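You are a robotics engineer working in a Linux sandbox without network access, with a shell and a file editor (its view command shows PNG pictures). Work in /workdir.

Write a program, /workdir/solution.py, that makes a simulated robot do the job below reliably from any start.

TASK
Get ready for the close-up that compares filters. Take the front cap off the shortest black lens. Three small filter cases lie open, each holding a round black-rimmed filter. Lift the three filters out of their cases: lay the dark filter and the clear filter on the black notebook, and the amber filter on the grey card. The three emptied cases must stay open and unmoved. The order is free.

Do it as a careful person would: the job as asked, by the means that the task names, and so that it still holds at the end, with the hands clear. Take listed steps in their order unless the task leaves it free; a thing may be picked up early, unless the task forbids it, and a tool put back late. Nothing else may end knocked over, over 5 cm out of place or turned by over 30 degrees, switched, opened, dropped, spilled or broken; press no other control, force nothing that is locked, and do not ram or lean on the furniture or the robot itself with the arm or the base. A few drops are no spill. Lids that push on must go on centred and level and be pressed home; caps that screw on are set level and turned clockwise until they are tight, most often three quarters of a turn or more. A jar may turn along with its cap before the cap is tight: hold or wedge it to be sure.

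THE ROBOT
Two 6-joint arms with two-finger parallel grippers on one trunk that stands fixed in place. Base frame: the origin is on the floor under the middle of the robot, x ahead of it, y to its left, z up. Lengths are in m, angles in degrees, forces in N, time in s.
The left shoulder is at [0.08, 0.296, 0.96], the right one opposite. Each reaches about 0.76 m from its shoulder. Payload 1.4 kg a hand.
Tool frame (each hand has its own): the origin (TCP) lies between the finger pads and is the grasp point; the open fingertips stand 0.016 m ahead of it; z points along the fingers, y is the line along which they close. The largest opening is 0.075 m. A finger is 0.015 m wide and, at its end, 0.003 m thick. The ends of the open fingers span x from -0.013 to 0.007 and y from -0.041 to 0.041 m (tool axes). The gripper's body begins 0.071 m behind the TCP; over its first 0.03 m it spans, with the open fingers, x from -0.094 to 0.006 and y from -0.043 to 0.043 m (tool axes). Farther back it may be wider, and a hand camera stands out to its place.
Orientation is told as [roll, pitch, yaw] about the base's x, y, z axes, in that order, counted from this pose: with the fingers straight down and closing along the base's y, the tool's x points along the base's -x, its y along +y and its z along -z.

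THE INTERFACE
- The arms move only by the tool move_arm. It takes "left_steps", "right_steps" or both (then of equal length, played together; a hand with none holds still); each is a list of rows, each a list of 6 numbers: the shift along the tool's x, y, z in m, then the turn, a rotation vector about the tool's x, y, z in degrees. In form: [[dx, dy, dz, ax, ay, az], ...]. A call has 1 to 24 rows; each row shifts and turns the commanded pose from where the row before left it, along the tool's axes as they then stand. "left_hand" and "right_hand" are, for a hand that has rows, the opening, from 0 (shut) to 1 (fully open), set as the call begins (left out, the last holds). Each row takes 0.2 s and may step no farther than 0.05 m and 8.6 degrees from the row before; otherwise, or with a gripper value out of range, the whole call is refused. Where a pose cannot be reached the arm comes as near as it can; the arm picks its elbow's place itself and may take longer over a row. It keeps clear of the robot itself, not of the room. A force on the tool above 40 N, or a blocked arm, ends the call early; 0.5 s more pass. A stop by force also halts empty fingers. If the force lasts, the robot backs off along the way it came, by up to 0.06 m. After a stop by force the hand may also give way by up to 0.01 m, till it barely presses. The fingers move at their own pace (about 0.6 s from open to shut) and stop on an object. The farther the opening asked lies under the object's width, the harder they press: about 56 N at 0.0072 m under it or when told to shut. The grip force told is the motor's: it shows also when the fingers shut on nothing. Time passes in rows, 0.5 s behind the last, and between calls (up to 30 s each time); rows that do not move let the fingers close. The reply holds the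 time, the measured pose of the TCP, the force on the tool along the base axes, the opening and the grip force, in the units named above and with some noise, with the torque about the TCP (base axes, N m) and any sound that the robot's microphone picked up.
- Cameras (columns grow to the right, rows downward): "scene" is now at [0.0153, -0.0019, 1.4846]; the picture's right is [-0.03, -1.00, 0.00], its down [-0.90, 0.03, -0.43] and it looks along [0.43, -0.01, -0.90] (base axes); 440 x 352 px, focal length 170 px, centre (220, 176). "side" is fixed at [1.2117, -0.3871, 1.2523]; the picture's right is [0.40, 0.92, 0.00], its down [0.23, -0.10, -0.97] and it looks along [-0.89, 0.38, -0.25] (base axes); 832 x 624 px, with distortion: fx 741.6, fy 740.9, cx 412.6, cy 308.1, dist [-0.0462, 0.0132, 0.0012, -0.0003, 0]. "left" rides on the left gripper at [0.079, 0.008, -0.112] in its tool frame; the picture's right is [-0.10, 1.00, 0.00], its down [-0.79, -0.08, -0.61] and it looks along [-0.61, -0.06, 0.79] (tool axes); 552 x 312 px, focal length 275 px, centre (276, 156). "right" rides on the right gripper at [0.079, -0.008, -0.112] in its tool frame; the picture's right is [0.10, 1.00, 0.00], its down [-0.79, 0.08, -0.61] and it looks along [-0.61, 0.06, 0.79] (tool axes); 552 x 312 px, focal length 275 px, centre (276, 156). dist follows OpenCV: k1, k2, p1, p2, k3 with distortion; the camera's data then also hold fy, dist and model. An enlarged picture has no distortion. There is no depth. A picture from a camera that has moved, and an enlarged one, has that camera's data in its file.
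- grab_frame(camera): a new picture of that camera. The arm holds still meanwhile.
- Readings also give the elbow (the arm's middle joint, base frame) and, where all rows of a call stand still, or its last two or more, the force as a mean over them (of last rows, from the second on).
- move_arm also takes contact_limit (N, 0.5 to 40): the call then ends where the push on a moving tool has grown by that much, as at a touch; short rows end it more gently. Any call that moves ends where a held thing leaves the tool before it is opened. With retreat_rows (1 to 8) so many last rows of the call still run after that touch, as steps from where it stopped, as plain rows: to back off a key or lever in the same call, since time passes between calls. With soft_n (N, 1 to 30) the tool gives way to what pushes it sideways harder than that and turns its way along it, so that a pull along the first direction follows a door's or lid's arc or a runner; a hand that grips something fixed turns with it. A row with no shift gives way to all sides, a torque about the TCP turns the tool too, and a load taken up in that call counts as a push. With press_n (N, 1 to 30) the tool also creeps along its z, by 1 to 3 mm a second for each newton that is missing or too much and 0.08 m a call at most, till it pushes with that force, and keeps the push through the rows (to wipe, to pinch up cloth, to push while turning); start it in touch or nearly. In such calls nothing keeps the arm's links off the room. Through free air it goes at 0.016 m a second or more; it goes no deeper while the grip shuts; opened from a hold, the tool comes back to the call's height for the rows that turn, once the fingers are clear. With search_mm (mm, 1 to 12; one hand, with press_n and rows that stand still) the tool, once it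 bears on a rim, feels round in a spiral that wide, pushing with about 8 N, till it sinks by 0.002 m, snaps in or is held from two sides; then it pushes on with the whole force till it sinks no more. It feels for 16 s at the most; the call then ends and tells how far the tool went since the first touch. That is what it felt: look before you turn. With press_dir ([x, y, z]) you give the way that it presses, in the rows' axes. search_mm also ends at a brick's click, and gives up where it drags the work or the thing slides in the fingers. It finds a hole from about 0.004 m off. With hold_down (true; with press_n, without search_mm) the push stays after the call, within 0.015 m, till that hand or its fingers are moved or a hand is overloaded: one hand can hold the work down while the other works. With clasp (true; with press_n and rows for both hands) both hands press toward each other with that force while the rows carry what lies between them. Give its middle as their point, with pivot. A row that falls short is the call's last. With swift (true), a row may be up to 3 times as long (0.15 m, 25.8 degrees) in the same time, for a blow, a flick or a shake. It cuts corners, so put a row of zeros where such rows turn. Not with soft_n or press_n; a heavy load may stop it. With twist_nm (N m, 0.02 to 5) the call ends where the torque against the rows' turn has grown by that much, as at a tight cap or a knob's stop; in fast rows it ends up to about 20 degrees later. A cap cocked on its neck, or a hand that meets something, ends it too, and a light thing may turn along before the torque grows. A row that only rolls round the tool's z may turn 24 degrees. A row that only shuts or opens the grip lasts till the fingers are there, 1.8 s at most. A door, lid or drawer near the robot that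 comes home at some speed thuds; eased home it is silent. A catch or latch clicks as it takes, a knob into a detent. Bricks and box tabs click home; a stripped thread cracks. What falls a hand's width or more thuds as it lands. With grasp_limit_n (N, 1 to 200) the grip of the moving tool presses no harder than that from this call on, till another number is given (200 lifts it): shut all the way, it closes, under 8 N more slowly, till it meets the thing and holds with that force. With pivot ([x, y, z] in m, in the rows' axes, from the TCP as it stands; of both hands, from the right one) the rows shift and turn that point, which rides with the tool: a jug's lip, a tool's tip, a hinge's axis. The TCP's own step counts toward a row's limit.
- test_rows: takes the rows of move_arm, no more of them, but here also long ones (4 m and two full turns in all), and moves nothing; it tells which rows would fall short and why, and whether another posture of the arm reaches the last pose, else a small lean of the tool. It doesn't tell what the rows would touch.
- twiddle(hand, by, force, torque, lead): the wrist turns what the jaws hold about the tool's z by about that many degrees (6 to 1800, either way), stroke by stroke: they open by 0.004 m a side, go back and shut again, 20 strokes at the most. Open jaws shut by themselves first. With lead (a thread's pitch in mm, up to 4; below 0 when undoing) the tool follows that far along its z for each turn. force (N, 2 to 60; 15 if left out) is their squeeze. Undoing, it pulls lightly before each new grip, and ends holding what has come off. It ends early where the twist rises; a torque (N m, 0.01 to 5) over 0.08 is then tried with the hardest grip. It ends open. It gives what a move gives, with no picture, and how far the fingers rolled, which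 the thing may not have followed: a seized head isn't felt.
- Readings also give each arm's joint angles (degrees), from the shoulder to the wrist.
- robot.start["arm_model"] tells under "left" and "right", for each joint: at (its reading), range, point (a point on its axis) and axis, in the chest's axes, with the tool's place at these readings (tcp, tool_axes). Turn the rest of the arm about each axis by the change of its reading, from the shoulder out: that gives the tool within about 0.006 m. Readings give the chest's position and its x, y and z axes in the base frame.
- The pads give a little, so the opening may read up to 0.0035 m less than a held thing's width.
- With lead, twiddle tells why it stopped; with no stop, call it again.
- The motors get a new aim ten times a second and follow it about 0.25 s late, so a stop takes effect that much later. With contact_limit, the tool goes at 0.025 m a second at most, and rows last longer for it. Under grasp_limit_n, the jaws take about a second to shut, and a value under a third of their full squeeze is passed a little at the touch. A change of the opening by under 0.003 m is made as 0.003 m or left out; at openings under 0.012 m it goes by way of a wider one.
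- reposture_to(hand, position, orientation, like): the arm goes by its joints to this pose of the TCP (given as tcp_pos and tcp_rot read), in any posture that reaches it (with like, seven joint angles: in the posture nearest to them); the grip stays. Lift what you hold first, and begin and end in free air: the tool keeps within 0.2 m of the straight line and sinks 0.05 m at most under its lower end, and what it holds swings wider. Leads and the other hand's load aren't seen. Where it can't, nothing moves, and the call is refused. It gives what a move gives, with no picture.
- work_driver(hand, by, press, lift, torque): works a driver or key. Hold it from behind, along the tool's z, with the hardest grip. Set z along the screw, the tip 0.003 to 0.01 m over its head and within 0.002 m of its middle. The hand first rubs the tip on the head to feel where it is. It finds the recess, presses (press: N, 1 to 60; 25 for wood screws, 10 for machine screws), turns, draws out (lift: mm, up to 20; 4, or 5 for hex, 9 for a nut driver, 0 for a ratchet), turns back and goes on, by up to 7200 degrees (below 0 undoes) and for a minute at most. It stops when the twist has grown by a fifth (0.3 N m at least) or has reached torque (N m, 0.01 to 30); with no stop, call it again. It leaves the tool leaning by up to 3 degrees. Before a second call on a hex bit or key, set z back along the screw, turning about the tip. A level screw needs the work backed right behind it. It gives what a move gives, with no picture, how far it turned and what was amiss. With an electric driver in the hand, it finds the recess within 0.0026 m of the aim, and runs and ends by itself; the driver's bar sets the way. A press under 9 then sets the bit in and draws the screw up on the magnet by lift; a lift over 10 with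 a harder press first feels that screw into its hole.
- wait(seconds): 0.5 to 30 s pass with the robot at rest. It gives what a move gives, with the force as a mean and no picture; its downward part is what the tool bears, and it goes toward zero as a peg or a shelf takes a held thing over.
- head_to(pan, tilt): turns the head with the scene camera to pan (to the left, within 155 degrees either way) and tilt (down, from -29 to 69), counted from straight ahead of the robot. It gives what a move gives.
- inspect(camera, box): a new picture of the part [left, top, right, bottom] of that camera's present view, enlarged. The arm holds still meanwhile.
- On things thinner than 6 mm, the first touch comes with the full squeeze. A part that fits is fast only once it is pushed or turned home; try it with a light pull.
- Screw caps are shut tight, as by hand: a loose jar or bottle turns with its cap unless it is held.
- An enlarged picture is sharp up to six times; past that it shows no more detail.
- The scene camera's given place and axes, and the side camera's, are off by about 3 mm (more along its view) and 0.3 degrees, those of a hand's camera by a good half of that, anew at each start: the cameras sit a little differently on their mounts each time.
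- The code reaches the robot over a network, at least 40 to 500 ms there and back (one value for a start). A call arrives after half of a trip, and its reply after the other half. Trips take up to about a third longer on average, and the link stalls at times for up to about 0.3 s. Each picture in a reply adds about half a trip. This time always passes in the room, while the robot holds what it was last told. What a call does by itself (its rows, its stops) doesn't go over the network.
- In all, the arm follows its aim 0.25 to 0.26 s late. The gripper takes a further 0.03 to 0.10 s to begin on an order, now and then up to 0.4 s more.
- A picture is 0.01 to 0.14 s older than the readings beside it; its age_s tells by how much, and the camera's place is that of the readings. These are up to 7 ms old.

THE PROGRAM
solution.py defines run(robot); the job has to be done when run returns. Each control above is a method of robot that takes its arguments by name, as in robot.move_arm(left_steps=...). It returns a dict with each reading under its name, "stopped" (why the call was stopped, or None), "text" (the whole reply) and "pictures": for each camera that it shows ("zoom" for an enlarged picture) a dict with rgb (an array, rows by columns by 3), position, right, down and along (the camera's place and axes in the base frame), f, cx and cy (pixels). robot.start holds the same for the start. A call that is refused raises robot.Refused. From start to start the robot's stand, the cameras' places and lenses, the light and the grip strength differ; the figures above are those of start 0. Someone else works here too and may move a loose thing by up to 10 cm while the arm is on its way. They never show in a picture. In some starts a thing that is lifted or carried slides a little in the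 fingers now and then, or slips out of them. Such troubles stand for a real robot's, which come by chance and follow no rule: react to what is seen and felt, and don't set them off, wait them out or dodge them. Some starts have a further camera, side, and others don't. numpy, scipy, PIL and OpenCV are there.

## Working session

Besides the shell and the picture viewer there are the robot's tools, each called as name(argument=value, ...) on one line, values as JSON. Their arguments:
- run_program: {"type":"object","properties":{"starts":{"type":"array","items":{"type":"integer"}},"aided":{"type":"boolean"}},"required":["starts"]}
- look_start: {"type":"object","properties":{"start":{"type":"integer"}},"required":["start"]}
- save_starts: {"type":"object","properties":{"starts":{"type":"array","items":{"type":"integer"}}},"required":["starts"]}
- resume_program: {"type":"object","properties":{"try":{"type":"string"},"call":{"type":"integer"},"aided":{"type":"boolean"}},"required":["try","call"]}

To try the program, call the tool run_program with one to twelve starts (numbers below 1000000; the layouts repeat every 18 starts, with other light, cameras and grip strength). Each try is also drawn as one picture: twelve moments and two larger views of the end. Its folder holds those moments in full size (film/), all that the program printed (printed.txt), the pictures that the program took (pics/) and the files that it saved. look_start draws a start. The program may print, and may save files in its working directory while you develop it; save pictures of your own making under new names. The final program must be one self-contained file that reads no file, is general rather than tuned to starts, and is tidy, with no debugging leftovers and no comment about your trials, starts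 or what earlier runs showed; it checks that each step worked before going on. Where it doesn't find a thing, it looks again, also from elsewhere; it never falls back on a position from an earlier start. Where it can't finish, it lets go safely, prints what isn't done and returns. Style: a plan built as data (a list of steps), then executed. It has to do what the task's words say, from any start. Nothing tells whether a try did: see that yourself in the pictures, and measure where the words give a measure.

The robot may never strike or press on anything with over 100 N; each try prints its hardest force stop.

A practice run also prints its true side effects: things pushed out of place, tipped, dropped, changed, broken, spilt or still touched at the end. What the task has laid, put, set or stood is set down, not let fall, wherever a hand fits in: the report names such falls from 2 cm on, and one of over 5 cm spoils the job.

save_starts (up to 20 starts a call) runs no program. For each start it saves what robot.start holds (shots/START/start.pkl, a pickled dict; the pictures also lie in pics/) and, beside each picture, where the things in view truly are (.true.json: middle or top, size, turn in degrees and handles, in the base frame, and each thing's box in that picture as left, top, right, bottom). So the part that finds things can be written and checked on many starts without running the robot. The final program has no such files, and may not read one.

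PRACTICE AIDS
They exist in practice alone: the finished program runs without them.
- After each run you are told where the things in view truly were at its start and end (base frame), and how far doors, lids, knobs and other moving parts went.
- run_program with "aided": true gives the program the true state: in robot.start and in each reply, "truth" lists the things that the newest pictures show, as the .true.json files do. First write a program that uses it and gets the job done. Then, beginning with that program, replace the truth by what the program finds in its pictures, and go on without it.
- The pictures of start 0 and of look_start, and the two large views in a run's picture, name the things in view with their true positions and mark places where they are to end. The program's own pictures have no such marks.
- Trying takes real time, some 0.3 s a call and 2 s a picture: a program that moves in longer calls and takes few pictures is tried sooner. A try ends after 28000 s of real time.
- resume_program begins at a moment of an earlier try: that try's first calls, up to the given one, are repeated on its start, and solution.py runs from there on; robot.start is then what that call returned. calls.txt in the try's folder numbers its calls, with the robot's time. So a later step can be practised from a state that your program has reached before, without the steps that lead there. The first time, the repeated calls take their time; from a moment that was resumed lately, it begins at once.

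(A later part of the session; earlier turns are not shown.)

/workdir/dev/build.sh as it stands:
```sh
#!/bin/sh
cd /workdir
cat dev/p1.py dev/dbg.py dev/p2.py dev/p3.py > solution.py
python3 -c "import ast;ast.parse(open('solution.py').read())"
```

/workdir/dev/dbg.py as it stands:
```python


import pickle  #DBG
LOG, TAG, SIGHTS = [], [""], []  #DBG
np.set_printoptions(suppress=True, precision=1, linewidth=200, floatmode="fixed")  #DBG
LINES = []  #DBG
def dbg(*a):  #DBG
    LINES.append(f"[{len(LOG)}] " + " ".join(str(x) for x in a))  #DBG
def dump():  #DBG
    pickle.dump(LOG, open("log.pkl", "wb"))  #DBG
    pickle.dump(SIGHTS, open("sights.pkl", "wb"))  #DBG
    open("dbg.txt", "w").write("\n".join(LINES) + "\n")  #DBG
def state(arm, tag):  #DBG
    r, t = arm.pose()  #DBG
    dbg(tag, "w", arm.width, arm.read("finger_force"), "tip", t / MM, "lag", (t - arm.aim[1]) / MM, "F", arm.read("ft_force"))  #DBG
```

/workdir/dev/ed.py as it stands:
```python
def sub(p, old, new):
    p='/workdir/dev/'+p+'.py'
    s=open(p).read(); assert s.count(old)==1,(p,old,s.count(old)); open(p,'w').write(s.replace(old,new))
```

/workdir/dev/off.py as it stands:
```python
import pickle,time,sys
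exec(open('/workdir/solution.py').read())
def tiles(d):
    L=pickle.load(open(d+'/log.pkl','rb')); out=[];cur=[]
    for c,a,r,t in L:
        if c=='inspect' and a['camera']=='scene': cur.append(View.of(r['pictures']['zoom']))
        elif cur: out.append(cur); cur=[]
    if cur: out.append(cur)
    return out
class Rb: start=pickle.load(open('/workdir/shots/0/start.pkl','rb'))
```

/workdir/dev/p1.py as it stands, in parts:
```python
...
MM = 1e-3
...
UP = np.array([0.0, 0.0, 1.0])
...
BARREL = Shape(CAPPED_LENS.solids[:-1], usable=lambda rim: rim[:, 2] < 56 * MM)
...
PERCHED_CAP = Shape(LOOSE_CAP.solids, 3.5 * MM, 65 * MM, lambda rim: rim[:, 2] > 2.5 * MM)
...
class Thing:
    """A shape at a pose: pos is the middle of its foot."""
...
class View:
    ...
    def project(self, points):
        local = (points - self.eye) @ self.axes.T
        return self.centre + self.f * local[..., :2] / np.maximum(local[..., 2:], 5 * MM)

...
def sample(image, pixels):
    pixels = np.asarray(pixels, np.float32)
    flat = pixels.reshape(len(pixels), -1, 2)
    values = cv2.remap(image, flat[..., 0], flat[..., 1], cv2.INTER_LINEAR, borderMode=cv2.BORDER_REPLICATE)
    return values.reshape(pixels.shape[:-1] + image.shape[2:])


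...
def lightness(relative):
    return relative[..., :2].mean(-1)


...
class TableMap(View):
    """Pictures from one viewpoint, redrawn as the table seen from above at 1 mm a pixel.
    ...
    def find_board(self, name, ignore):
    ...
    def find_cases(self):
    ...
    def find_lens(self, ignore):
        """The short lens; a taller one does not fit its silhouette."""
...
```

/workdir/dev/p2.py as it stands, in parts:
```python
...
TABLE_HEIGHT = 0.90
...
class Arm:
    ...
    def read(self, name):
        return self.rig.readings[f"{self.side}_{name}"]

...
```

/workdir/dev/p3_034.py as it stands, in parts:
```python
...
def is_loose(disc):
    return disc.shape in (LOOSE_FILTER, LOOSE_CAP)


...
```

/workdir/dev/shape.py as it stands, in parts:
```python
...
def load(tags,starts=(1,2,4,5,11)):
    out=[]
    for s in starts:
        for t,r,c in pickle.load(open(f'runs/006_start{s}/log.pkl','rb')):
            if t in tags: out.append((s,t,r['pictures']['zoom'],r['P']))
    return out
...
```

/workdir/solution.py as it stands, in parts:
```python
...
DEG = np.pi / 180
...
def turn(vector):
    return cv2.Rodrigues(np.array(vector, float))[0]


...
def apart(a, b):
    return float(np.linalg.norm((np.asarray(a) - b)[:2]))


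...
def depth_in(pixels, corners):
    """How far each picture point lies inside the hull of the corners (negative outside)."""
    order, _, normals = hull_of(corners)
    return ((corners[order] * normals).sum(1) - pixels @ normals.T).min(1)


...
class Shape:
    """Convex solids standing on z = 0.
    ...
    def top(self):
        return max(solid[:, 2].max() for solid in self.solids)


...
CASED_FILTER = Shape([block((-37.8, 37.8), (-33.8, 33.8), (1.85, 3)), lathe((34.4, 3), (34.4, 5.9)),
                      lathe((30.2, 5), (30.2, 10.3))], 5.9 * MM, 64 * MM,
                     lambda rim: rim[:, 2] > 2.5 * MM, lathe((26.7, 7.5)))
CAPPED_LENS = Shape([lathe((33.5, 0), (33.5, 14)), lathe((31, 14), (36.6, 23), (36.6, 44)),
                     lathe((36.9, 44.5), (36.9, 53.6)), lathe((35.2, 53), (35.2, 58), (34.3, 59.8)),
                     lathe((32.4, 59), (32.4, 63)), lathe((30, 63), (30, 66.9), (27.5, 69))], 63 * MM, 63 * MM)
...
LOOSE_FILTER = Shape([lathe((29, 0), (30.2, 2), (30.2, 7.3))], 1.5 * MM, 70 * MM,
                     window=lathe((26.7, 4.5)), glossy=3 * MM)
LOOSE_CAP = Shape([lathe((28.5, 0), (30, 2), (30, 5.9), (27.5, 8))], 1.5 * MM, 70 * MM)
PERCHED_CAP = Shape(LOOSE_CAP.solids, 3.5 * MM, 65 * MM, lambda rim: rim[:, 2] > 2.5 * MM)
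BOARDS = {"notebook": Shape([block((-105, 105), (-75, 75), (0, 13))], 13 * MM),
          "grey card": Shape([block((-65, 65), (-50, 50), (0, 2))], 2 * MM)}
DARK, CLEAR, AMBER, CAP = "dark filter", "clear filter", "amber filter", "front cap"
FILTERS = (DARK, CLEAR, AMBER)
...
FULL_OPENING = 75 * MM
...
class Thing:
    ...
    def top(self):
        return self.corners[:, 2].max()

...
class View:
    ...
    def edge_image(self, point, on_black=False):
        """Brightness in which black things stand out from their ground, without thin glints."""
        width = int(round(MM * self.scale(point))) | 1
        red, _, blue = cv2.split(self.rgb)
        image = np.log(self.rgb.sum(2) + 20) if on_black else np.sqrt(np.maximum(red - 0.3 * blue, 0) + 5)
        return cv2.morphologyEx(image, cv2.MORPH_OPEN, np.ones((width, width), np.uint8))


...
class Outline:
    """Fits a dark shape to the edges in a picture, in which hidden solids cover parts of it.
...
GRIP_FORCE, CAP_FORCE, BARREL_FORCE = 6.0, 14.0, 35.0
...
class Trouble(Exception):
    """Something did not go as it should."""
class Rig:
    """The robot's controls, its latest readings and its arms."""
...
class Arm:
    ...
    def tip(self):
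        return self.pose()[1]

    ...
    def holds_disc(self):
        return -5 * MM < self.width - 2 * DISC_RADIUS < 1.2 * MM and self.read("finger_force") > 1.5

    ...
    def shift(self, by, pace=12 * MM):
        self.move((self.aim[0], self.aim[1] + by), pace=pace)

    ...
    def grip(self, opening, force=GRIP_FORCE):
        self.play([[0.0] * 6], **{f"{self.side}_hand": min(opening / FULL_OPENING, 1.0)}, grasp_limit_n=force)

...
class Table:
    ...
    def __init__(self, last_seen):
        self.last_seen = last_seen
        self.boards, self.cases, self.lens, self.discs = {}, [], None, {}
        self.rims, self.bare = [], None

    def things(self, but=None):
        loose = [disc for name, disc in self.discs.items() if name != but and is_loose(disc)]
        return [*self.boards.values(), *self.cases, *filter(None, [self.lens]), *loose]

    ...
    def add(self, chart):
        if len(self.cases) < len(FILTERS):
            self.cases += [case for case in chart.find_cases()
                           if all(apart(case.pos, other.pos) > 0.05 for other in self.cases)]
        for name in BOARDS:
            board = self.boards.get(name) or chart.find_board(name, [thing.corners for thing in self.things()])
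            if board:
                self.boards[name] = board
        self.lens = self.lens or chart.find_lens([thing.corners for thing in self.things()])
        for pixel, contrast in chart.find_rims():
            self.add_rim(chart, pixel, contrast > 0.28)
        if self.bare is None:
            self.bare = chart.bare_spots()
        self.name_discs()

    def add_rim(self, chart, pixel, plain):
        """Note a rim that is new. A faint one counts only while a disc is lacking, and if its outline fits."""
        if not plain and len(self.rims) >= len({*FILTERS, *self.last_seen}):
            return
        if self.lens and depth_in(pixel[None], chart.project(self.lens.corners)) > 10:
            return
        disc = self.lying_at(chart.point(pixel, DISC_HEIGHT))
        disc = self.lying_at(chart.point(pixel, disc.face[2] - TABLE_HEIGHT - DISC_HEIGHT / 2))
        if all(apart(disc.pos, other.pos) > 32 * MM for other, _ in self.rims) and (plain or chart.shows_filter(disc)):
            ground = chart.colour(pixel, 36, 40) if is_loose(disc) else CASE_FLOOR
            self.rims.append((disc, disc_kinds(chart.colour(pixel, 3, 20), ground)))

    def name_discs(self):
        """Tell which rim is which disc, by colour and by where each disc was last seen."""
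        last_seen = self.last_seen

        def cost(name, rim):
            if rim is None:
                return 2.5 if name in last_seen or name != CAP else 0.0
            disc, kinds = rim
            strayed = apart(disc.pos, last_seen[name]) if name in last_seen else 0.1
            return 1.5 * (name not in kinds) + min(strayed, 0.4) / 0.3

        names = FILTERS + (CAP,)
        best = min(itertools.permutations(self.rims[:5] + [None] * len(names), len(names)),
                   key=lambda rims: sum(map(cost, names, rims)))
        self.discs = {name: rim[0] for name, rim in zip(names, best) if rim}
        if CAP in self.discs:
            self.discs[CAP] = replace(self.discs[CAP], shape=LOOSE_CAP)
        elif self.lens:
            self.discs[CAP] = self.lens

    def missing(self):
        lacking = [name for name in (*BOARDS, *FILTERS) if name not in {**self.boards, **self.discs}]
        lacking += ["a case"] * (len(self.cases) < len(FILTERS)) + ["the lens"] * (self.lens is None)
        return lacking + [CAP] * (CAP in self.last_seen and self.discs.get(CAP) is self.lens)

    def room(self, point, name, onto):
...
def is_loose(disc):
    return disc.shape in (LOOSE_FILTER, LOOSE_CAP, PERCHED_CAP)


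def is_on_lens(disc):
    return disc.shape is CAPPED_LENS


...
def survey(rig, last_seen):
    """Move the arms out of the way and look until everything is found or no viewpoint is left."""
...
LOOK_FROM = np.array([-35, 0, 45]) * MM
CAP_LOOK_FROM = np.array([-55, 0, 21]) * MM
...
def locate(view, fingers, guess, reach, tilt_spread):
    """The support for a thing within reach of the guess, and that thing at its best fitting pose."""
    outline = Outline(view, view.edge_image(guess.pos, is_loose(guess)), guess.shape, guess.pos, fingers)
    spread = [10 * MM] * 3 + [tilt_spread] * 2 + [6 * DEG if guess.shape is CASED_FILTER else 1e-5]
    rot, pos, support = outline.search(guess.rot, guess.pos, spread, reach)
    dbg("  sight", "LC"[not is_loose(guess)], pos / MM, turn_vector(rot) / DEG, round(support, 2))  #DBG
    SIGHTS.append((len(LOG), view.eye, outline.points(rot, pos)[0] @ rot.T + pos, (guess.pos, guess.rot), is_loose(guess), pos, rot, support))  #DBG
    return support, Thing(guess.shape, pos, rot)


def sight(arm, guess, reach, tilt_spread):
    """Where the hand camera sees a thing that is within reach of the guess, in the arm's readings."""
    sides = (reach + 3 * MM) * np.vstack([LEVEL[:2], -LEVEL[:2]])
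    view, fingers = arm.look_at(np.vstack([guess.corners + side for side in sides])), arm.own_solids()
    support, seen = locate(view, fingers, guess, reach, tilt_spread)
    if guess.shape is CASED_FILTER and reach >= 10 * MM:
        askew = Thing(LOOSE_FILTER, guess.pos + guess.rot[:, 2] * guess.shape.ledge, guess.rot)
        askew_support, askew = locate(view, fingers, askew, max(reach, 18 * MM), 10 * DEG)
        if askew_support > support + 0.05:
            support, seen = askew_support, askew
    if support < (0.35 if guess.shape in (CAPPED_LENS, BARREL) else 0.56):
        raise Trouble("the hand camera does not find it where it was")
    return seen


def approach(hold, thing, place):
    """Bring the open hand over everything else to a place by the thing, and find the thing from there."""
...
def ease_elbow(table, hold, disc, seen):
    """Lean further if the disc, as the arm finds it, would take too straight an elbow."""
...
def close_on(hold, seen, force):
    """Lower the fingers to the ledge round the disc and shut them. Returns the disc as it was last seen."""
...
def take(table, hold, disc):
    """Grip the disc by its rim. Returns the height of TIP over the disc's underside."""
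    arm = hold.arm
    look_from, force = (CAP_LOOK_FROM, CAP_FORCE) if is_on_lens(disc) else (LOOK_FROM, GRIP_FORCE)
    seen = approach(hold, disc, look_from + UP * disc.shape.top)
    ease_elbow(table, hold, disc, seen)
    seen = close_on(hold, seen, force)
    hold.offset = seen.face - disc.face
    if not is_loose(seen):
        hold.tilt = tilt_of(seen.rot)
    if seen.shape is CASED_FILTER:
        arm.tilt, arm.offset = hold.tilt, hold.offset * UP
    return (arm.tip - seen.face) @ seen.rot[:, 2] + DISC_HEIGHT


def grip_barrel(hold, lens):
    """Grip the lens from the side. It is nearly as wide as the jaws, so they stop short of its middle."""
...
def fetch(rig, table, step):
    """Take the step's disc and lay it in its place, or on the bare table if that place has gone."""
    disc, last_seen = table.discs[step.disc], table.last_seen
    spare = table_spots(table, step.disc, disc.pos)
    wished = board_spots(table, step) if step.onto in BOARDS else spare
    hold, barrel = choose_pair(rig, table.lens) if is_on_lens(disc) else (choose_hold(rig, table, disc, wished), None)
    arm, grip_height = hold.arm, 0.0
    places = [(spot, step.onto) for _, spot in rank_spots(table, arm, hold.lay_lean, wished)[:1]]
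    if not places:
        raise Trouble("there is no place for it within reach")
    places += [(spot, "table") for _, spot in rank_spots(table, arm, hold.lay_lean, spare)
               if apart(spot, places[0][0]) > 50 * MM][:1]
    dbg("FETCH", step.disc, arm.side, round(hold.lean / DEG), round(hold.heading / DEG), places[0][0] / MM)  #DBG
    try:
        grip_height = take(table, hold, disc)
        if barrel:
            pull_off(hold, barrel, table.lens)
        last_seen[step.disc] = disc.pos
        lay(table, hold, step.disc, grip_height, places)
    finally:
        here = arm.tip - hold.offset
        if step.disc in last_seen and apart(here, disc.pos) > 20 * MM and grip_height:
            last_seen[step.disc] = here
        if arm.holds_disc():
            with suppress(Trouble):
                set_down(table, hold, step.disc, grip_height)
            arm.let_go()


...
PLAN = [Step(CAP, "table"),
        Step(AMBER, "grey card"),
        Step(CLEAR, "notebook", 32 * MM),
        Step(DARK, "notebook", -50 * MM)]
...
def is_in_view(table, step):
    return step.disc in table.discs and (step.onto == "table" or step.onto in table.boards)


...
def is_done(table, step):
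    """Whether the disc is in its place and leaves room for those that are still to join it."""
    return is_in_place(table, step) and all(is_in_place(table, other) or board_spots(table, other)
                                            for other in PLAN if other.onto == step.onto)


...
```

View /tmp/m2.png

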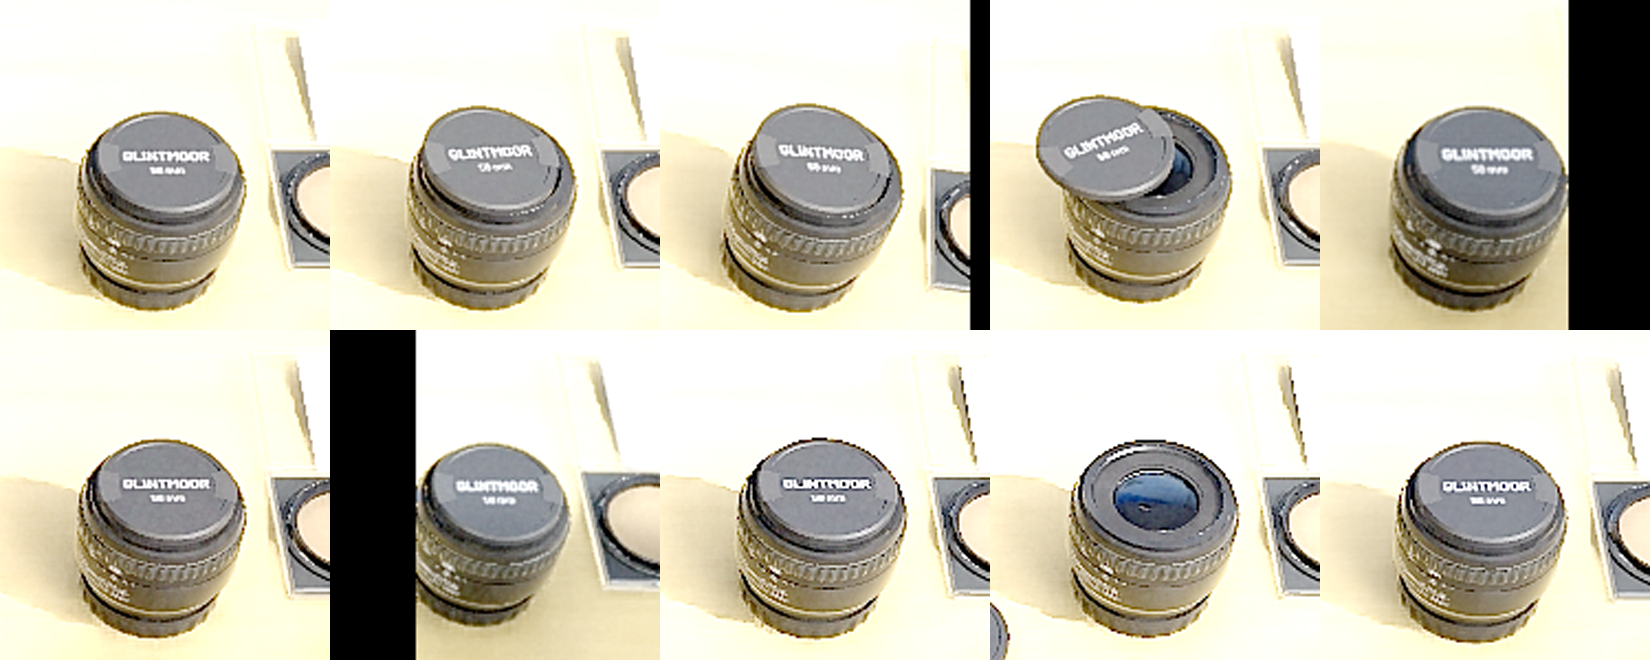

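```bash
cd /workdir/dev; python - <<'E'
from ed import sub
sub('p1','''    def find_rims(self):''','''    def find_perched_cap(self, lens):
        """The cap lying on top of the lens, told by the white lettering in its middle, or None."""
        steps = np.arange(-55, 56) * MM
        offsets = np.stack(np.meshgrid(steps, steps, [0.0]), -1)[:, :, 0]
        foot = lens.pos + UP * BARREL.top
        light = lightness(sample(self.rgb, self.project(foot + UP * PERCHED_CAP.top + offsets)))
        ground = cv2.morphologyEx(light, cv2.MORPH_OPEN, np.ones((9, 9), np.uint8))
        letters = np.float32((light > ground + 0.2) & (cv2.dilate(ground, np.ones((5, 5), np.uint8)) < 0.3))
        density = cv2.GaussianBlur(letters, (0, 0), 8) * (np.linalg.norm(offsets, axis=2) < 33 * MM)
        dbg("  letters", round(float(density.max()), 3))  #DBG
        if density.max() < 0.05:
            return None
        near = np.linalg.norm(offsets - offsets.reshape(-1, 3)[np.argmax(density)], axis=2) < 26 * MM
        return Thing(PERCHED_CAP, foot + np.average(offsets[near], 0, letters[near]))

    def find_rims(self):''')
E
cd ..; dev/build.sh; cat > dev/letters.py <<'E'
import sys,glob; A=sys.argv[1:]; sys.argv=['x']
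exec(open('/workdir/dev/off.py').read())
for d in [d for a in A for d in sorted(glob.glob(f'runs/{a}*'))]:
    T=tiles(d); out=[]
    for k,t in enumerate(T[:5]):
        if len(t)<3: continue
        ch=TableMap(t,TABLE_HEIGHT)
        ign=[c.corners for c in ch.find_cases()]; b=ch.find_board('notebook',ign)
        lens=ch.find_lens(ign+([b.corners] if b else []))
        if not lens: out.append('nolens'); continue
        c=ch.find_perched_cap(lens)
        out.append(LINES[-1].split()[-1]+(str(((c.pos-lens.pos)[:2]/MM).round(1)) if c else ''))
    print(d[5:],*out)
E
time python dev/letters.py 028 029 030 034
```

```text
028_start0 0.294[-3.3  0.3] 0.122[12.8 10.2] 0.118[13.3 10.4] 0.12[13.3 10.2] 0.123[12.7 10.2]
028_start2 0.313[-2.6  0.7] 0.139[11.2  9.7] 0.138[11.2  9.7] 0.139[11.2  9.5] 0.137[11.3  9.6]
028_start4 0.292[-2.8  0.9] 0.112[14.1 11.8] 0.108[14.0 12.1] 0.111[14.2 11.9] 0.108[14.0 12.1]
028_start5 0.293[-3.6  1.3] 0.123[10.0 11.0] 0.126[10.2 11.4] 0.123[10.3 11.6] 0.127[10.3 11.2]
029_start0 0.294[-3.3  0.3] 0.123[12.4 10.3] 0.125[12.3 10.6] 0.124[12.2 10.6] 0.123[12.4 10.8]
029_start2 0.308[-2.7  0.7] 0.135[12.0 10.3] 0.131[11.9 10.2] 0.137[12.2 10.5] 0.133[12.0 10.3]
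029_start4 0.288[-3.1  0.9] 0.104[13.8 12.3] 0.104[13.8 12.3] 0.102[13.6 12.4] 0.101[13.9 12.4]
029_start5 0.293[-3.6  1.2] 0.132[11.4 11.2] 0.132[11.2 11.4] 0.13[11.4 11.2] 0.128[11.4 11.4]
030_start10 0.281[-3.3  1.5] 0.108[14.5 11.7] 0.098[13.9 12.1] 0.107[14.1 11.6] 0.105[15.0 11.7]
030_start12 0.279[-2.9  1.1] 0.103[13.6 11.3] 0.11[14.0 10.9] 0.113[14.4 11.2] 0.105[13.8 11.0]
030_start8 0.306[-3.9  0.9] 0.143[11.7 10.1] 0.141[10.6 10.1] 0.15[11.4 10.3] 0.146[11.9  9.8]
030_start9 0.291[-2.4  0.9] 0.104[14.8 11.4] 0.102[14.8 11.4] 0.106[14.7 11.4] 0.104[14.8 11.4]
034_start13 0.304[-2.0  0.7] 0.108[14.9 10.6] 0.108[15.0 10.5] 0.107[14.7 10.6] 0.111[14.2 10.3]
034_start14 0.265[-2.5  0.6] 0.125[12.9  9.9] 0.127[13.0  9.9] 0.128[13.1  9.8] 0.128[13.1  9.8]
034_start15 0.307[-3.0  0.6] 0.108[12.9 11.8] 0.108[12.9 11.6] 0.107[12.8 11.8] 0.112[13.0 11.8]
034_start16 0.297[-2.7  0.8] 0.264[-3.5  3.2] 0.271[-3.8  3.5] 0.264[ 3.2 20.3] 0.263[ 3.1 20.5]
034_start17 0.275[-3.4  1.2] 0.12[11.0 11.2] 0.12[11.8 11.0] 0.124[12.2 10.9] 0.123[12.2 10.8]
034_start20 0.255[-2.6  0.3] 0.12[13.9  9.6] 0.12[13.3  9.9] 0.121[13.5  9.6] 0.124[13.6  9.7]
034_start21 0.315[-2.9  0.5] 0.126[12.3 10.0] 0.134[11.8 10.1] 0.132[11.9 10.0] 0.133[12.0 10.0]
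034_start22 0.273[-2.5  1.0] 0.093[17.1 11.7] 0.093[17.1 11.7] 0.094[17.0 11.9] 0.093[17.1 11.7]
real	3m7.212s
user	3m36.990s
sys	0m4.264s
```

```bash
cd /workdir; cat > dev/letters2.py <<'E'
import sys,glob,os; A=sys.argv[1:]; sys.argv=['x']
exec(open('/workdir/dev/off.py').read())
if not os.path.exists('/tmp/tops.pkl'):
    D=[]
    for d in [d for a in ('029','030','034') for d in sorted(glob.glob(f'runs/{a}*'))]:
        for k,t in enumerate(tiles(d)[:4 if '16' in d else 2]):
            ch=TableMap(t,TABLE_HEIGHT)
            ign=[c.corners for c in ch.find_cases()]; b=ch.find_board('notebook',ign)
            lens=ch.find_lens(ign+([b.corners] if b else []))
            steps = np.arange(-55, 56) * MM
            offsets = np.stack(np.meshgrid(steps, steps, [0.0]), -1)[:, :, 0]
            D.append((d[5:],k,sample(ch.rgb, ch.project(lens.pos + UP * 71*MM + offsets))))
    pickle.dump(D,open('/tmp/tops.pkl','wb'))
D=pickle.load(open('/tmp/tops.pkl','rb')); ims=[]
steps = np.arange(-55, 56) * MM
offsets = np.stack(np.meshgrid(steps, steps, [0.0]), -1)[:, :, 0]
for d,k,rgb in D:
    light=lightness(rgb)
    ground = cv2.morphologyEx(light, cv2.MORPH_OPEN, np.ones((9, 9), np.uint8))
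    letters = (light > ground + 0.2) & (cv2.dilate(ground, np.ones((5, 5), np.uint8)) < 0.3)
    density = cv2.GaussianBlur(np.float32(letters), (0, 0), 8) * (np.linalg.norm(offsets, axis=2) < 33 * MM)
    near = np.linalg.norm(offsets - offsets.reshape(-1, 3)[np.argmax(density)], axis=2) < 26 * MM
    print(d,k,round(float(density.max()),2),(np.median(offsets[near&letters],0)[:2]/MM).round(1),end=' | ')
    im=(255*np.clip(rgb*[200,165,95]/255,0,1)**.5).astype(np.uint8)[...,::-1]
    ims.append(np.vstack([im,np.dstack([letters*np.uint8(255)]*3)]))
ims=ims[:6]+[i for i,x in zip(ims,D) if '16' in x[0]]
cv2.imwrite('/tmp/m.png',cv2.resize(np.hstack(ims),None,fx=1.5,fy=1.5))
E
python dev/letters2.py
```

```text
029_start0 0 0.29 [-2.0  0.0] | 029_start0 1 0.12 [15.0 10.0] | 029_start2 0 0.31 [-2.0  1.0] | 029_start2 1 0.14 [14.0 10.0] | 029_start4 0 0.29 [-2.0  0.0] | 029_start4 1 0.1 [17.0 13.0] | 029_start5 0 0.29 [-3.0  1.0] | 029_start5 1 0.13 [14.0 11.0] | 030_start10 0 0.28 [-2.0  1.5] | 030_start10 1 0.11 [17.0 12.0] | 030_start12 0 0.28 [-2.0  0.5] | 030_start12 1 0.1 [16.0 11.0] | 030_start8 0 0.31 [-3.0  0.0] | 030_start8 1 0.14 [13.0 10.0] | 030_start9 0 0.29 [-2.0  1.0] | 030_start9 1 0.1 [18.0 11.0] | 034_start13 0 0.3 [-1.0  1.0] | 034_start13 1 0.11 [18.0 10.0] | 034_start14 0 0.27 [-2.0  0.0] | 034_start14 1 0.13 [15.0 10.0] | 034_start15 0 0.31 [-2.0  0.0] | 034_start15 1 0.11 [17.0 12.0] | 034_start16 0 0.3 [-2.0  1.0] | 034_start16 1 0.26 [-3.0  3.0] | 034_start16 2 0.27 [-3.0  3.0] | 034_start16 3 0.26 [ 3.0 20.0] | 034_start17 0 0.28 [-3.0  2.0] | 034_start17 1 0.12 [14.0 12.0] | 034_start20 0 0.26 [-2.0  0.0] | 034_start20 1 0.12 [16.0  9.5] | 034_start21 0 0.32 [-2.0  0.5] | 034_start21 1 0.13 [14.5 10.0] | 034_start22 0 0.27 [-2.0  1.0] | 034_start22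 1 0.09 [19.0 12.0] | 
```

View /tmp/m.png

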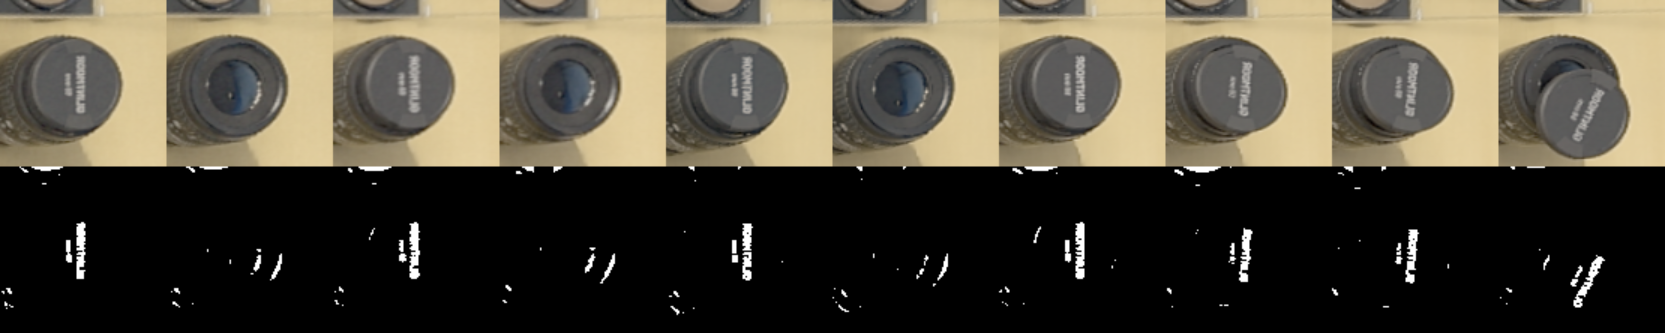

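```bash
cd /workdir/dev; python - <<'E'
from ed import sub
sub('p1','''        letters = np.float32((light > ground + 0.2) & (cv2.dilate(ground, np.ones((5, 5), np.uint8)) < 0.3))
        density = cv2.GaussianBlur(letters, (0, 0), 8) * (np.linalg.norm(offsets, axis=2) < 33 * MM)''',
'''        letters = (light > ground + 0.2) & (cv2.dilate(ground, np.ones((5, 5), np.uint8)) < 0.3)
        density = cv2.GaussianBlur(np.float32(letters), (0, 0), 8) * (np.linalg.norm(offsets, axis=2) < 33 * MM)''')
sub('p1','if density.max() < 0.05:','if density.max() < 0.19:')
sub('p1','foot + np.average(offsets[near], 0, letters[near]))','foot + np.median(offsets[near & letters], 0))')
sub('p1','PERCHED_CAP = Shape(LOOSE_CAP.solids, 3.5 * MM, 65 * MM,','PERCHED_CAP = Shape(LOOSE_CAP.solids, 3.3 * MM, 66 * MM,')
sub('p3','''    return disc.shape in (LOOSE_FILTER, LOOSE_CAP, PERCHED_CAP)''','''    return disc.shape in (LOOSE_FILTER, LOOSE_CAP)''')
sub('p3','''    return disc.shape is CAPPED_LENS''','''    return disc.shape in (CAPPED_LENS, PERCHED_CAP)''')
sub('p3','''        self.boards, self.cases, self.lens, self.discs = {}, [], None, {}
        self.rims, self.bare = [], None
''','''        self.boards, self.cases, self.discs, self.rims = {}, [], {}, []
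        self.lens = self.cap_on_lens = self.bare = None
''')
sub('p3','''        self.lens = self.lens or chart.find_lens([thing.corners for thing in self.things()])
''','''        if self.lens is None:
            self.lens = self.cap_on_lens = chart.find_lens([thing.corners for thing in self.things()])
            if self.lens and CAP in self.last_seen:
                self.cap_on_lens = chart.find_perched_cap(self.lens)
''')
sub('p3','''        if self.lens and depth_in(pixel[None], chart.project(self.lens.corners)) > 10:
            return
''','''        if any(depth_in(pixel[None], chart.project(top.corners)) > 10 for top in (self.lens, self.cap_on_lens) if top):
            return
''')
sub('p3','''        elif self.lens:
            self.discs[CAP] = self.lens
''','''        elif self.cap_on_lens:
            self.discs[CAP] = self.cap_on_lens
''')
sub('p3','''        lacking = [name for name in (*BOARDS, *FILTERS) if name not in {**self.boards, **self.discs}]
        lacking += ["a case"] * (len(self.cases) < len(FILTERS)) + ["the lens"] * (self.lens is None)
        return lacking + [CAP] * (CAP in self.last_seen and self.discs.get(CAP) is self.lens)
''','''        lacking = [name for name in (*BOARDS, *FILTERS, CAP) if name not in {**self.boards, **self.discs}]
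        return lacking + ["a case"] * (len(self.cases) < len(FILTERS)) + ["the lens"] * (self.lens is None)
''')
sub('p3','''    outline = Outline(view, view.edge_image(guess.pos, is_loose(guess)), guess.shape, guess.pos, fingers)
''','''    on_black = is_loose(guess) or guess.shape is PERCHED_CAP
    outline = Outline(view, view.edge_image(guess.pos, on_black), guess.shape, guess.pos, fingers)
''')
sub('p3','''    dbg("  sight", "LC"''','''    if guess.shape is PERCHED_CAP:
        # Seen from the side, its outline tells in which direction it lies but not how far away.
        dbg("   depth", round((np.linalg.norm(pos - view.eye) - np.linalg.norm(guess.pos - view.eye)) / MM, 1))  #DBG
        pos = view.eye + (pos - view.eye) * np.linalg.norm(guess.pos - view.eye) / np.linalg.norm(pos - view.eye)
    dbg("  sight", "LC"''')
sub('p3','''(0.35 if guess.shape in (CAPPED_LENS, BARREL) else 0.56)''','''(0.35 if is_on_lens(guess) or guess.shape is BARREL else 0.56)''')
sub('p3','''    look_from, force = (CAP_LOOK_FROM, CAP_FORCE) if is_on_lens(disc) else (LOOK_FROM, GRIP_FORCE)
    seen = approach(hold, disc, look_from + UP * disc.shape.top)
    ease_elbow(table, hold, disc, seen)
    seen = close_on(hold, seen, force)
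    hold.offset = seen.face - disc.face
    if not is_loose(seen):
''','''    look_from, force = (CAP_LOOK_FROM, CAP_FORCE) if is_on_lens(disc) else (LOOK_FROM, GRIP_FORCE)
    if disc.shape is PERCHED_CAP:
        lens = approach(hold, Thing(BARREL, table.lens.pos), look_from + UP * CAPPED_LENS.top)
        hold.tilt = lens.rot
        seen = sight(arm, Thing(PERCHED_CAP, lens.pos + lens.rot @ (disc.pos - table.lens.pos), lens.rot),
                     6 * MM, 3.5 * DEG)
    else:
        seen = approach(hold, disc, look_from + UP * disc.shape.top)
    ease_elbow(table, hold, disc, seen)
    seen = close_on(hold, seen, force)
    hold.offset = seen.face - disc.face
    if seen.shape in (CASED_FILTER, CAPPED_LENS):
''')
sub('p3','''        if barrel:
            pull_off''','''        if barrel and apart(disc.pos, table.lens.pos) < 6 * MM:
            pull_off''')
E
cd ..; dev/build.sh
cat > dev/perch_tail.py <<'E'

def run(robot):
    """Practice only: leave the cap on the lens at several offsets and fetch it from there."""
    rig = Rig(robot); rng = np.random.default_rng(int(robot.start["right_tcp_pos"][0] * 1e4))
    real_lay = globals()["lay"]; offs = [rng.uniform(lo, hi) * MM * turn(UP * rng.uniform(0, 7))[0] for lo, hi in ((1, 4), (4, 8), (8, 14), (14, 24))]
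    def fake_lay(table, hold, name, grip_height, places):
        if not offs:
            return real_lay(table, hold, name, grip_height, places)
        arm = hold.arm; off = offs.pop(0); target = table.lens.pos + off
        for _ in range(3):
            z = TABLE_HEIGHT + 0.063 + 0.012 + grip_height + hold.offset[2]
            if arm.tip[2] < z: arm.shift(UP * (z - arm.tip[2] + 3 * MM), pace=8 * MM)
        if not arm.holds_disc(): raise Trouble("lost")
        for _ in range(2):
            arm.shift((target + hold.offset - arm.tip) * [1, 1, 0])
        print("GOT IT; leaving at", (off[:2] / MM).round(1), "height", round((arm.tip[2] - z) / MM + 12)); dbg("LEAVE", off / MM)
        arm.grip(FULL_OPENING); arm.shift(UP * 20 * MM)
    globals()["lay"] = fake_lay
    try:
        table = survey(rig, {})
        for _ in range(8):
            if is_done(table, PLAN[0]) or not is_in_view(table, PLAN[0]): break
            print("cap at", ((table.discs[CAP].pos - table.lens.pos)[:2] / MM).round(1))
            try: fetch(rig, table, PLAN[0])
            except Trouble as t: print(t); dbg("TROUBLE", t)
            table = survey(rig, table.last_seen)
        print("done", is_done(table, PLAN[0]))
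    finally:
        dump()
E
cat dev/perch_tail.py >> solution.py; python -c "import ast;ast.parse(open('solution.py').read())"
```

```text
(no output)
```

run_program(starts=[1,3,9])

```text
start 1: the program ran to its end; ended at 384 s after 263 calls; force stops 0; side effects: none; picture: runs/035_start1/film.png
truly, at the start (base frame, m): standard prime lens middle [0.48, -0.17, 0.936], turned -90.0 degrees; 58mm neutral density filter middle [0.511, 0.31, 0.907], turned 115.0 degrees; notebook middle [0.49, 0.05, 0.906], turned -90.0 degrees; 58mm UV filter middle [0.51, 0.21, 0.907], turned 55.0 degrees; 58mm warming filter middle [0.51, -0.27, 0.907], turned 115.0 degrees; plastic grey card middle [0.49, -0.39, 0.901], turned -90.0 degrees; standard prime rear cap middle [0.48, -0.17, 0.907], turned -90.0 degrees; standard lens focus ring middle [0.48, -0.17, 0.949], turned to 0.0 degrees (shut 0.0, open 110.0); standard prime front cap middle [0.48, -0.17, 0.965], turned -90.0 degrees; 58mm warming filter case middle [0.51, -0.27, 0.904], turned 90.0 degrees; 58mm UV filter case middle [0.51, 0.21, 0.904], turned 90.0 degrees; 58mm neutral density filter case middle [0.51, 0.31, 0.904], turned 90.0 degrees; 58mm warming filter case lid middle [0.589, -0.27, 0.905], turned to 175.0 degrees (shut 0.0, open 175.0); 58mm UV filter case lid middle [0.589, 0.21, 0.905], turned to 175.0 degrees (shut 0.0, open 175.0); 58mm neutral density filter case lid middle [0.589, 0.31, 0.905], turned to 175.0 degrees (shut 0.0, open 175.0)
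truly, at the end (base frame, m): standard prime lens middle [0.478, -0.169, 0.936], turned -91.0 degrees; 58mm neutral density filter middle [0.511, 0.31, 0.907], turned 115.0 degrees; notebook middle [0.49, 0.05, 0.906], turned -90.0 degrees; 58mm UV filter middle [0.51, 0.21, 0.907], turned 55.0 degrees; 58mm warming filter middle [0.51, -0.27, 0.907], turned 115.0 degrees; plastic grey card middle [0.49, -0.39, 0.901], turned -90.0 degrees; 58mm neutral density filter case middle [0.51, 0.31, 0.904], turned 90.0 degrees; standard prime front cap middle [0.424, -0.231, 0.904], turned -160.0 degrees; 58mm warming filter case middle [0.51, -0.27, 0.904], turned 90.0 degrees; 58mm neutral density filter case lid middle [0.589, 0.31, 0.905], turned to 175.0 degrees (shut 0.0, open 175.0); 58mm UV filter case middle [0.51, 0.21, 0.904], turned 90.0 degrees; standard lens focus ring middle [0.478, -0.169, 0.949], turned to 0.2 degrees (shut 0.0, open 110.0); standard prime rear cap middle [0.478, -0.169, 0.907], turned -91.0 degrees; 58mm warming filter case lid middle [0.589, -0.27, 0.905], turned to 175.0 degrees (shut 0.0, open 175.0)
truly, parts that move: standard lens focus ring turns from 0 (shut) to 110 (open) degrees: 0 at the start, 0 to 0.3 on the way, 0.2 at the end; 58mm warming filter case lid turns from 0 (shut) to 175 (open) degrees: 175 at the start, 175 to 175 on the way, 175 at the end; 58mm UV filter case lid turns from 0 (shut) to 175 (open) degrees: 175 at the start, 175 to 175 on the way, 175 at the end; 58mm neutral density filter case lid turns from 0 (shut) to 175 (open) degrees: 175 at the start, 175 to 175 on the way, 175 at the end; 77mm polarizing filter case lid turns from 0 (shut) to 175 (open) degrees: -0 at the start, -0 to -0 on the way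, -0 at the end; 77mm polarizer ring turns from 0 (shut) to 360 (open) degrees: -0 at the start, -0 to -0 on the way, -0 at the end; standard prime focus switch slides from 0 (shut) to 4 (open) mm: 0 at the start, 0 to 0 on the way, 0 at the end
cap at [0.0 0.0]
GOT IT; leaving at [3.3 1.7] height 15
cap at [0.0 1.5]
GOT IT; leaving at [2.3 6.8] height 19
cap at [3.0 6.0]
GOT IT; leaving at [0.6 8.4] height 15
cap at [-1.0  5.0]
GOT IT; leaving at [-11.7 -14.6] height 21
cap at [ -9.0 -13.5]
done True

start 3: the program ran to its end; ended at 640 s after 416 calls; force stops 0; side effects: none; picture: runs/035_start3/film.png
truly, at the start (base frame, m): standard prime lens middle [0.48, -0.12, 0.936], turned -90.0 degrees; 58mm neutral density filter middle [0.511, 0.36, 0.907], turned 115.0 degrees; notebook middle [0.49, 0.1, 0.906], turned -90.0 degrees; 58mm UV filter middle [0.51, 0.26, 0.907], turned 55.0 degrees; 58mm warming filter middle [0.51, -0.22, 0.907], turned 115.0 degrees; plastic grey card middle [0.49, -0.34, 0.901], turned -90.0 degrees; 58mm UV filter case middle [0.51, 0.26, 0.904], turned 90.0 degrees; 58mm warming filter case middle [0.51, -0.22, 0.904], turned 90.0 degrees; standard prime rear cap middle [0.48, -0.12, 0.907], turned -90.0 degrees; standard lens focus ring middle [0.48, -0.12, 0.949], turned to 0.0 degrees (shut 0.0, open 110.0); standard prime front cap middle [0.48, -0.12, 0.965], turned -90.0 degrees; 58mm neutral density filter case middle [0.51, 0.36, 0.904], turned 90.0 degrees; 58mm UV filter case lid middle [0.589, 0.26, 0.905], turned to 175.0 degrees (shut 0.0, open 175.0); 58mm warming filter case lid middle [0.589, -0.22, 0.905], turned to 175.0 degrees (shut 0.0, open 175.0); 58mm neutral density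 filter case lid middle [0.589, 0.36, 0.905], turned to 175.0 degrees (shut 0.0, open 175.0)
truly, at the end (base frame, m): standard prime lens middle [0.47, -0.1, 0.936], turned -85.0 degrees; 58mm neutral density filter middle [0.511, 0.36, 0.907], turned 115.0 degrees; notebook middle [0.49, 0.1, 0.906], turned -90.0 degrees; 58mm UV filter middle [0.51, 0.26, 0.907], turned 55.0 degrees; 58mm warming filter middle [0.51, -0.221, 0.907], turned 115.0 degrees; plastic grey card middle [0.49, -0.34, 0.901], turned -90.0 degrees; 58mm neutral density filter case middle [0.51, 0.36, 0.904], turned 90.0 degrees; 58mm UV filter case middle [0.51, 0.26, 0.904], turned 90.0 degrees; 58mm neutral density filter case lid middle [0.589, 0.36, 0.905], turned to 175.0 degrees (shut 0.0, open 175.0); 58mm warming filter case middle [0.51, -0.222, 0.904], turned 90.0 degrees; 58mm UV filter case lid middle [0.589, 0.26, 0.905], turned to 175.0 degrees (shut 0.0, open 175.0)
truly, parts that move: standard lens focus ring turns from 0 (shut) to 110 (open) degrees: 0 at the start, 0 to 2 on the way, 2 at the end; 58mm UV filter case lid turns from 0 (shut) to 175 (open) degrees: 175 at the start, 175 to 175 on the way, 175 at the end; 58mm warming filter case lid turns from 0 (shut) to 175 (open) degrees: 175 at the start, 175 to 175 on the way, 175 at the end; 58mm neutral density filter case lid turns from 0 (shut) to 175 (open) degrees: 175 at the start, 175 to 175 on the way, 175 at the end; 77mm polarizing filter case lid turns from 0 (shut) to 175 (open) degrees: -0 at the start, -0 to -0 on the way, -0 at the end; 77mm polarizer ring turns from 0 (shut) to 360 (open) degrees: -0 at the start, -0 to -0 on the way, -0 at the end; standard prime focus switch slides from 0 (shut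) to 4 (open) mm: 0 at the start, 0 to 0 on the way, 0 at the end
cap at [0.0 0.0]
GOT IT; leaving at [ 3.1 -1.8] height 18
cap at [-1.0 -2.0]
the fingers do not close on its rim
cap at [-3.0  0.0]
GOT IT; leaving at [ 3.0 -6.4] height 25
cap at [ 4.0 -2.0]
GOT IT; leaving at [-10.5  -4.6] height 20
cap at [-6.0 -5.0]
the hand does not settle by it
cap at [-5.0 -3.0]
GOT IT; leaving at [ 15.3 -17.9] height 34
done True

start 9: the program ran to its end; ended at 405 s after 278 calls; force stops 0; side effects: none; picture: runs/035_start9/film.png
truly, at the start (base frame, m): standard prime lens middle [0.48, -0.12, 0.936], turned -90.0 degrees; 58mm neutral density filter middle [0.511, 0.36, 0.907], turned 115.0 degrees; notebook middle [0.49, 0.1, 0.906], turned -90.0 degrees; 58mm UV filter middle [0.51, 0.26, 0.907], turned 55.0 degrees; 58mm warming filter middle [0.51, -0.22, 0.907], turned 115.0 degrees; plastic grey card middle [0.49, -0.34, 0.901], turned -90.0 degrees; 58mm UV filter case middle [0.51, 0.26, 0.904], turned 90.0 degrees; 58mm warming filter case middle [0.51, -0.22, 0.904], turned 90.0 degrees; standard prime rear cap middle [0.48, -0.12, 0.907], turned -90.0 degrees; standard lens focus ring middle [0.48, -0.12, 0.949], turned to 0.0 degrees (shut 0.0, open 110.0); standard prime front cap middle [0.48, -0.12, 0.965], turned -90.0 degrees; 58mm neutral density filter case middle [0.51, 0.36, 0.904], turned 90.0 degrees; 58mm UV filter case lid middle [0.589, 0.26, 0.905], turned to 175.0 degrees (shut 0.0, open 175.0); 58mm warming filter case lid middle [0.589, -0.22, 0.905], turned to 175.0 degrees (shut 0.0, open 175.0); 58mm neutral density filter case lid middle [0.589, 0.36, 0.905], turned to 175.0 degrees (shut 0.0, open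 175.0)
truly, at the end (base frame, m): standard prime lens middle [0.479, -0.118, 0.936], turned -87.0 degrees; 58mm neutral density filter middle [0.511, 0.36, 0.907], turned 115.0 degrees; notebook middle [0.49, 0.1, 0.906], turned -90.0 degrees; 58mm UV filter middle [0.51, 0.26, 0.907], turned 55.0 degrees; 58mm warming filter middle [0.51, -0.22, 0.907], turned 115.0 degrees; plastic grey card middle [0.49, -0.34, 0.901], turned -90.0 degrees; 58mm neutral density filter case middle [0.51, 0.36, 0.904], turned 90.0 degrees; 58mm UV filter case middle [0.51, 0.26, 0.904], turned 90.0 degrees; 58mm neutral density filter case lid middle [0.589, 0.36, 0.905], turned to 175.0 degrees (shut 0.0, open 175.0); standard prime front cap middle [0.416, -0.171, 0.904], turned -154.0 degrees; 58mm warming filter case middle [0.51, -0.22, 0.904], turned 90.0 degrees; 58mm UV filter case lid middle [0.589, 0.26, 0.905], turned to 175.0 degrees (shut 0.0, open 175.0)
truly, parts that move: standard lens focus ring turns from 0 (shut) to 110 (open) degrees: 0 at the start, 0 to 0.2 on the way, 0.1 at the end; 58mm UV filter case lid turns from 0 (shut) to 175 (open) degrees: 175 at the start, 175 to 175 on the way, 175 at the end; 58mm warming filter case lid turns from 0 (shut) to 175 (open) degrees: 175 at the start, 175 to 175 on the way, 175 at the end; 58mm neutral density filter case lid turns from 0 (shut) to 175 (open) degrees: 175 at the start, 175 to 175 on the way, 175 at the end; 77mm polarizing filter case lid turns from 0 (shut) to 175 (open) degrees: -0 at the start, -0 to -0 on the way, -0 at the end; 77mm polarizer ring turns from 0 (shut) to 360 (open) degrees: -0 at the start, -0 to -0 on the way, -0 at the end; standard prime focus switch slides from 0 (shut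) to 4 (open) mm: 0 at the start, 0 to 0 on the way, 0 at the end
cap at [0.0 0.0]
GOT IT; leaving at [-0.8 -1.1] height 19
cap at [-2.0  0.0]
GOT IT; leaving at [ 5.2 -5.4] height 24
cap at [ 2.0 -9.0]
GOT IT; leaving at [-8.0  2.6] height 16
cap at [-3.0  1.0]
GOT IT; leaving at [-15.3  -5.7] height 21
cap at [-14.0  -8.0]
done True
```

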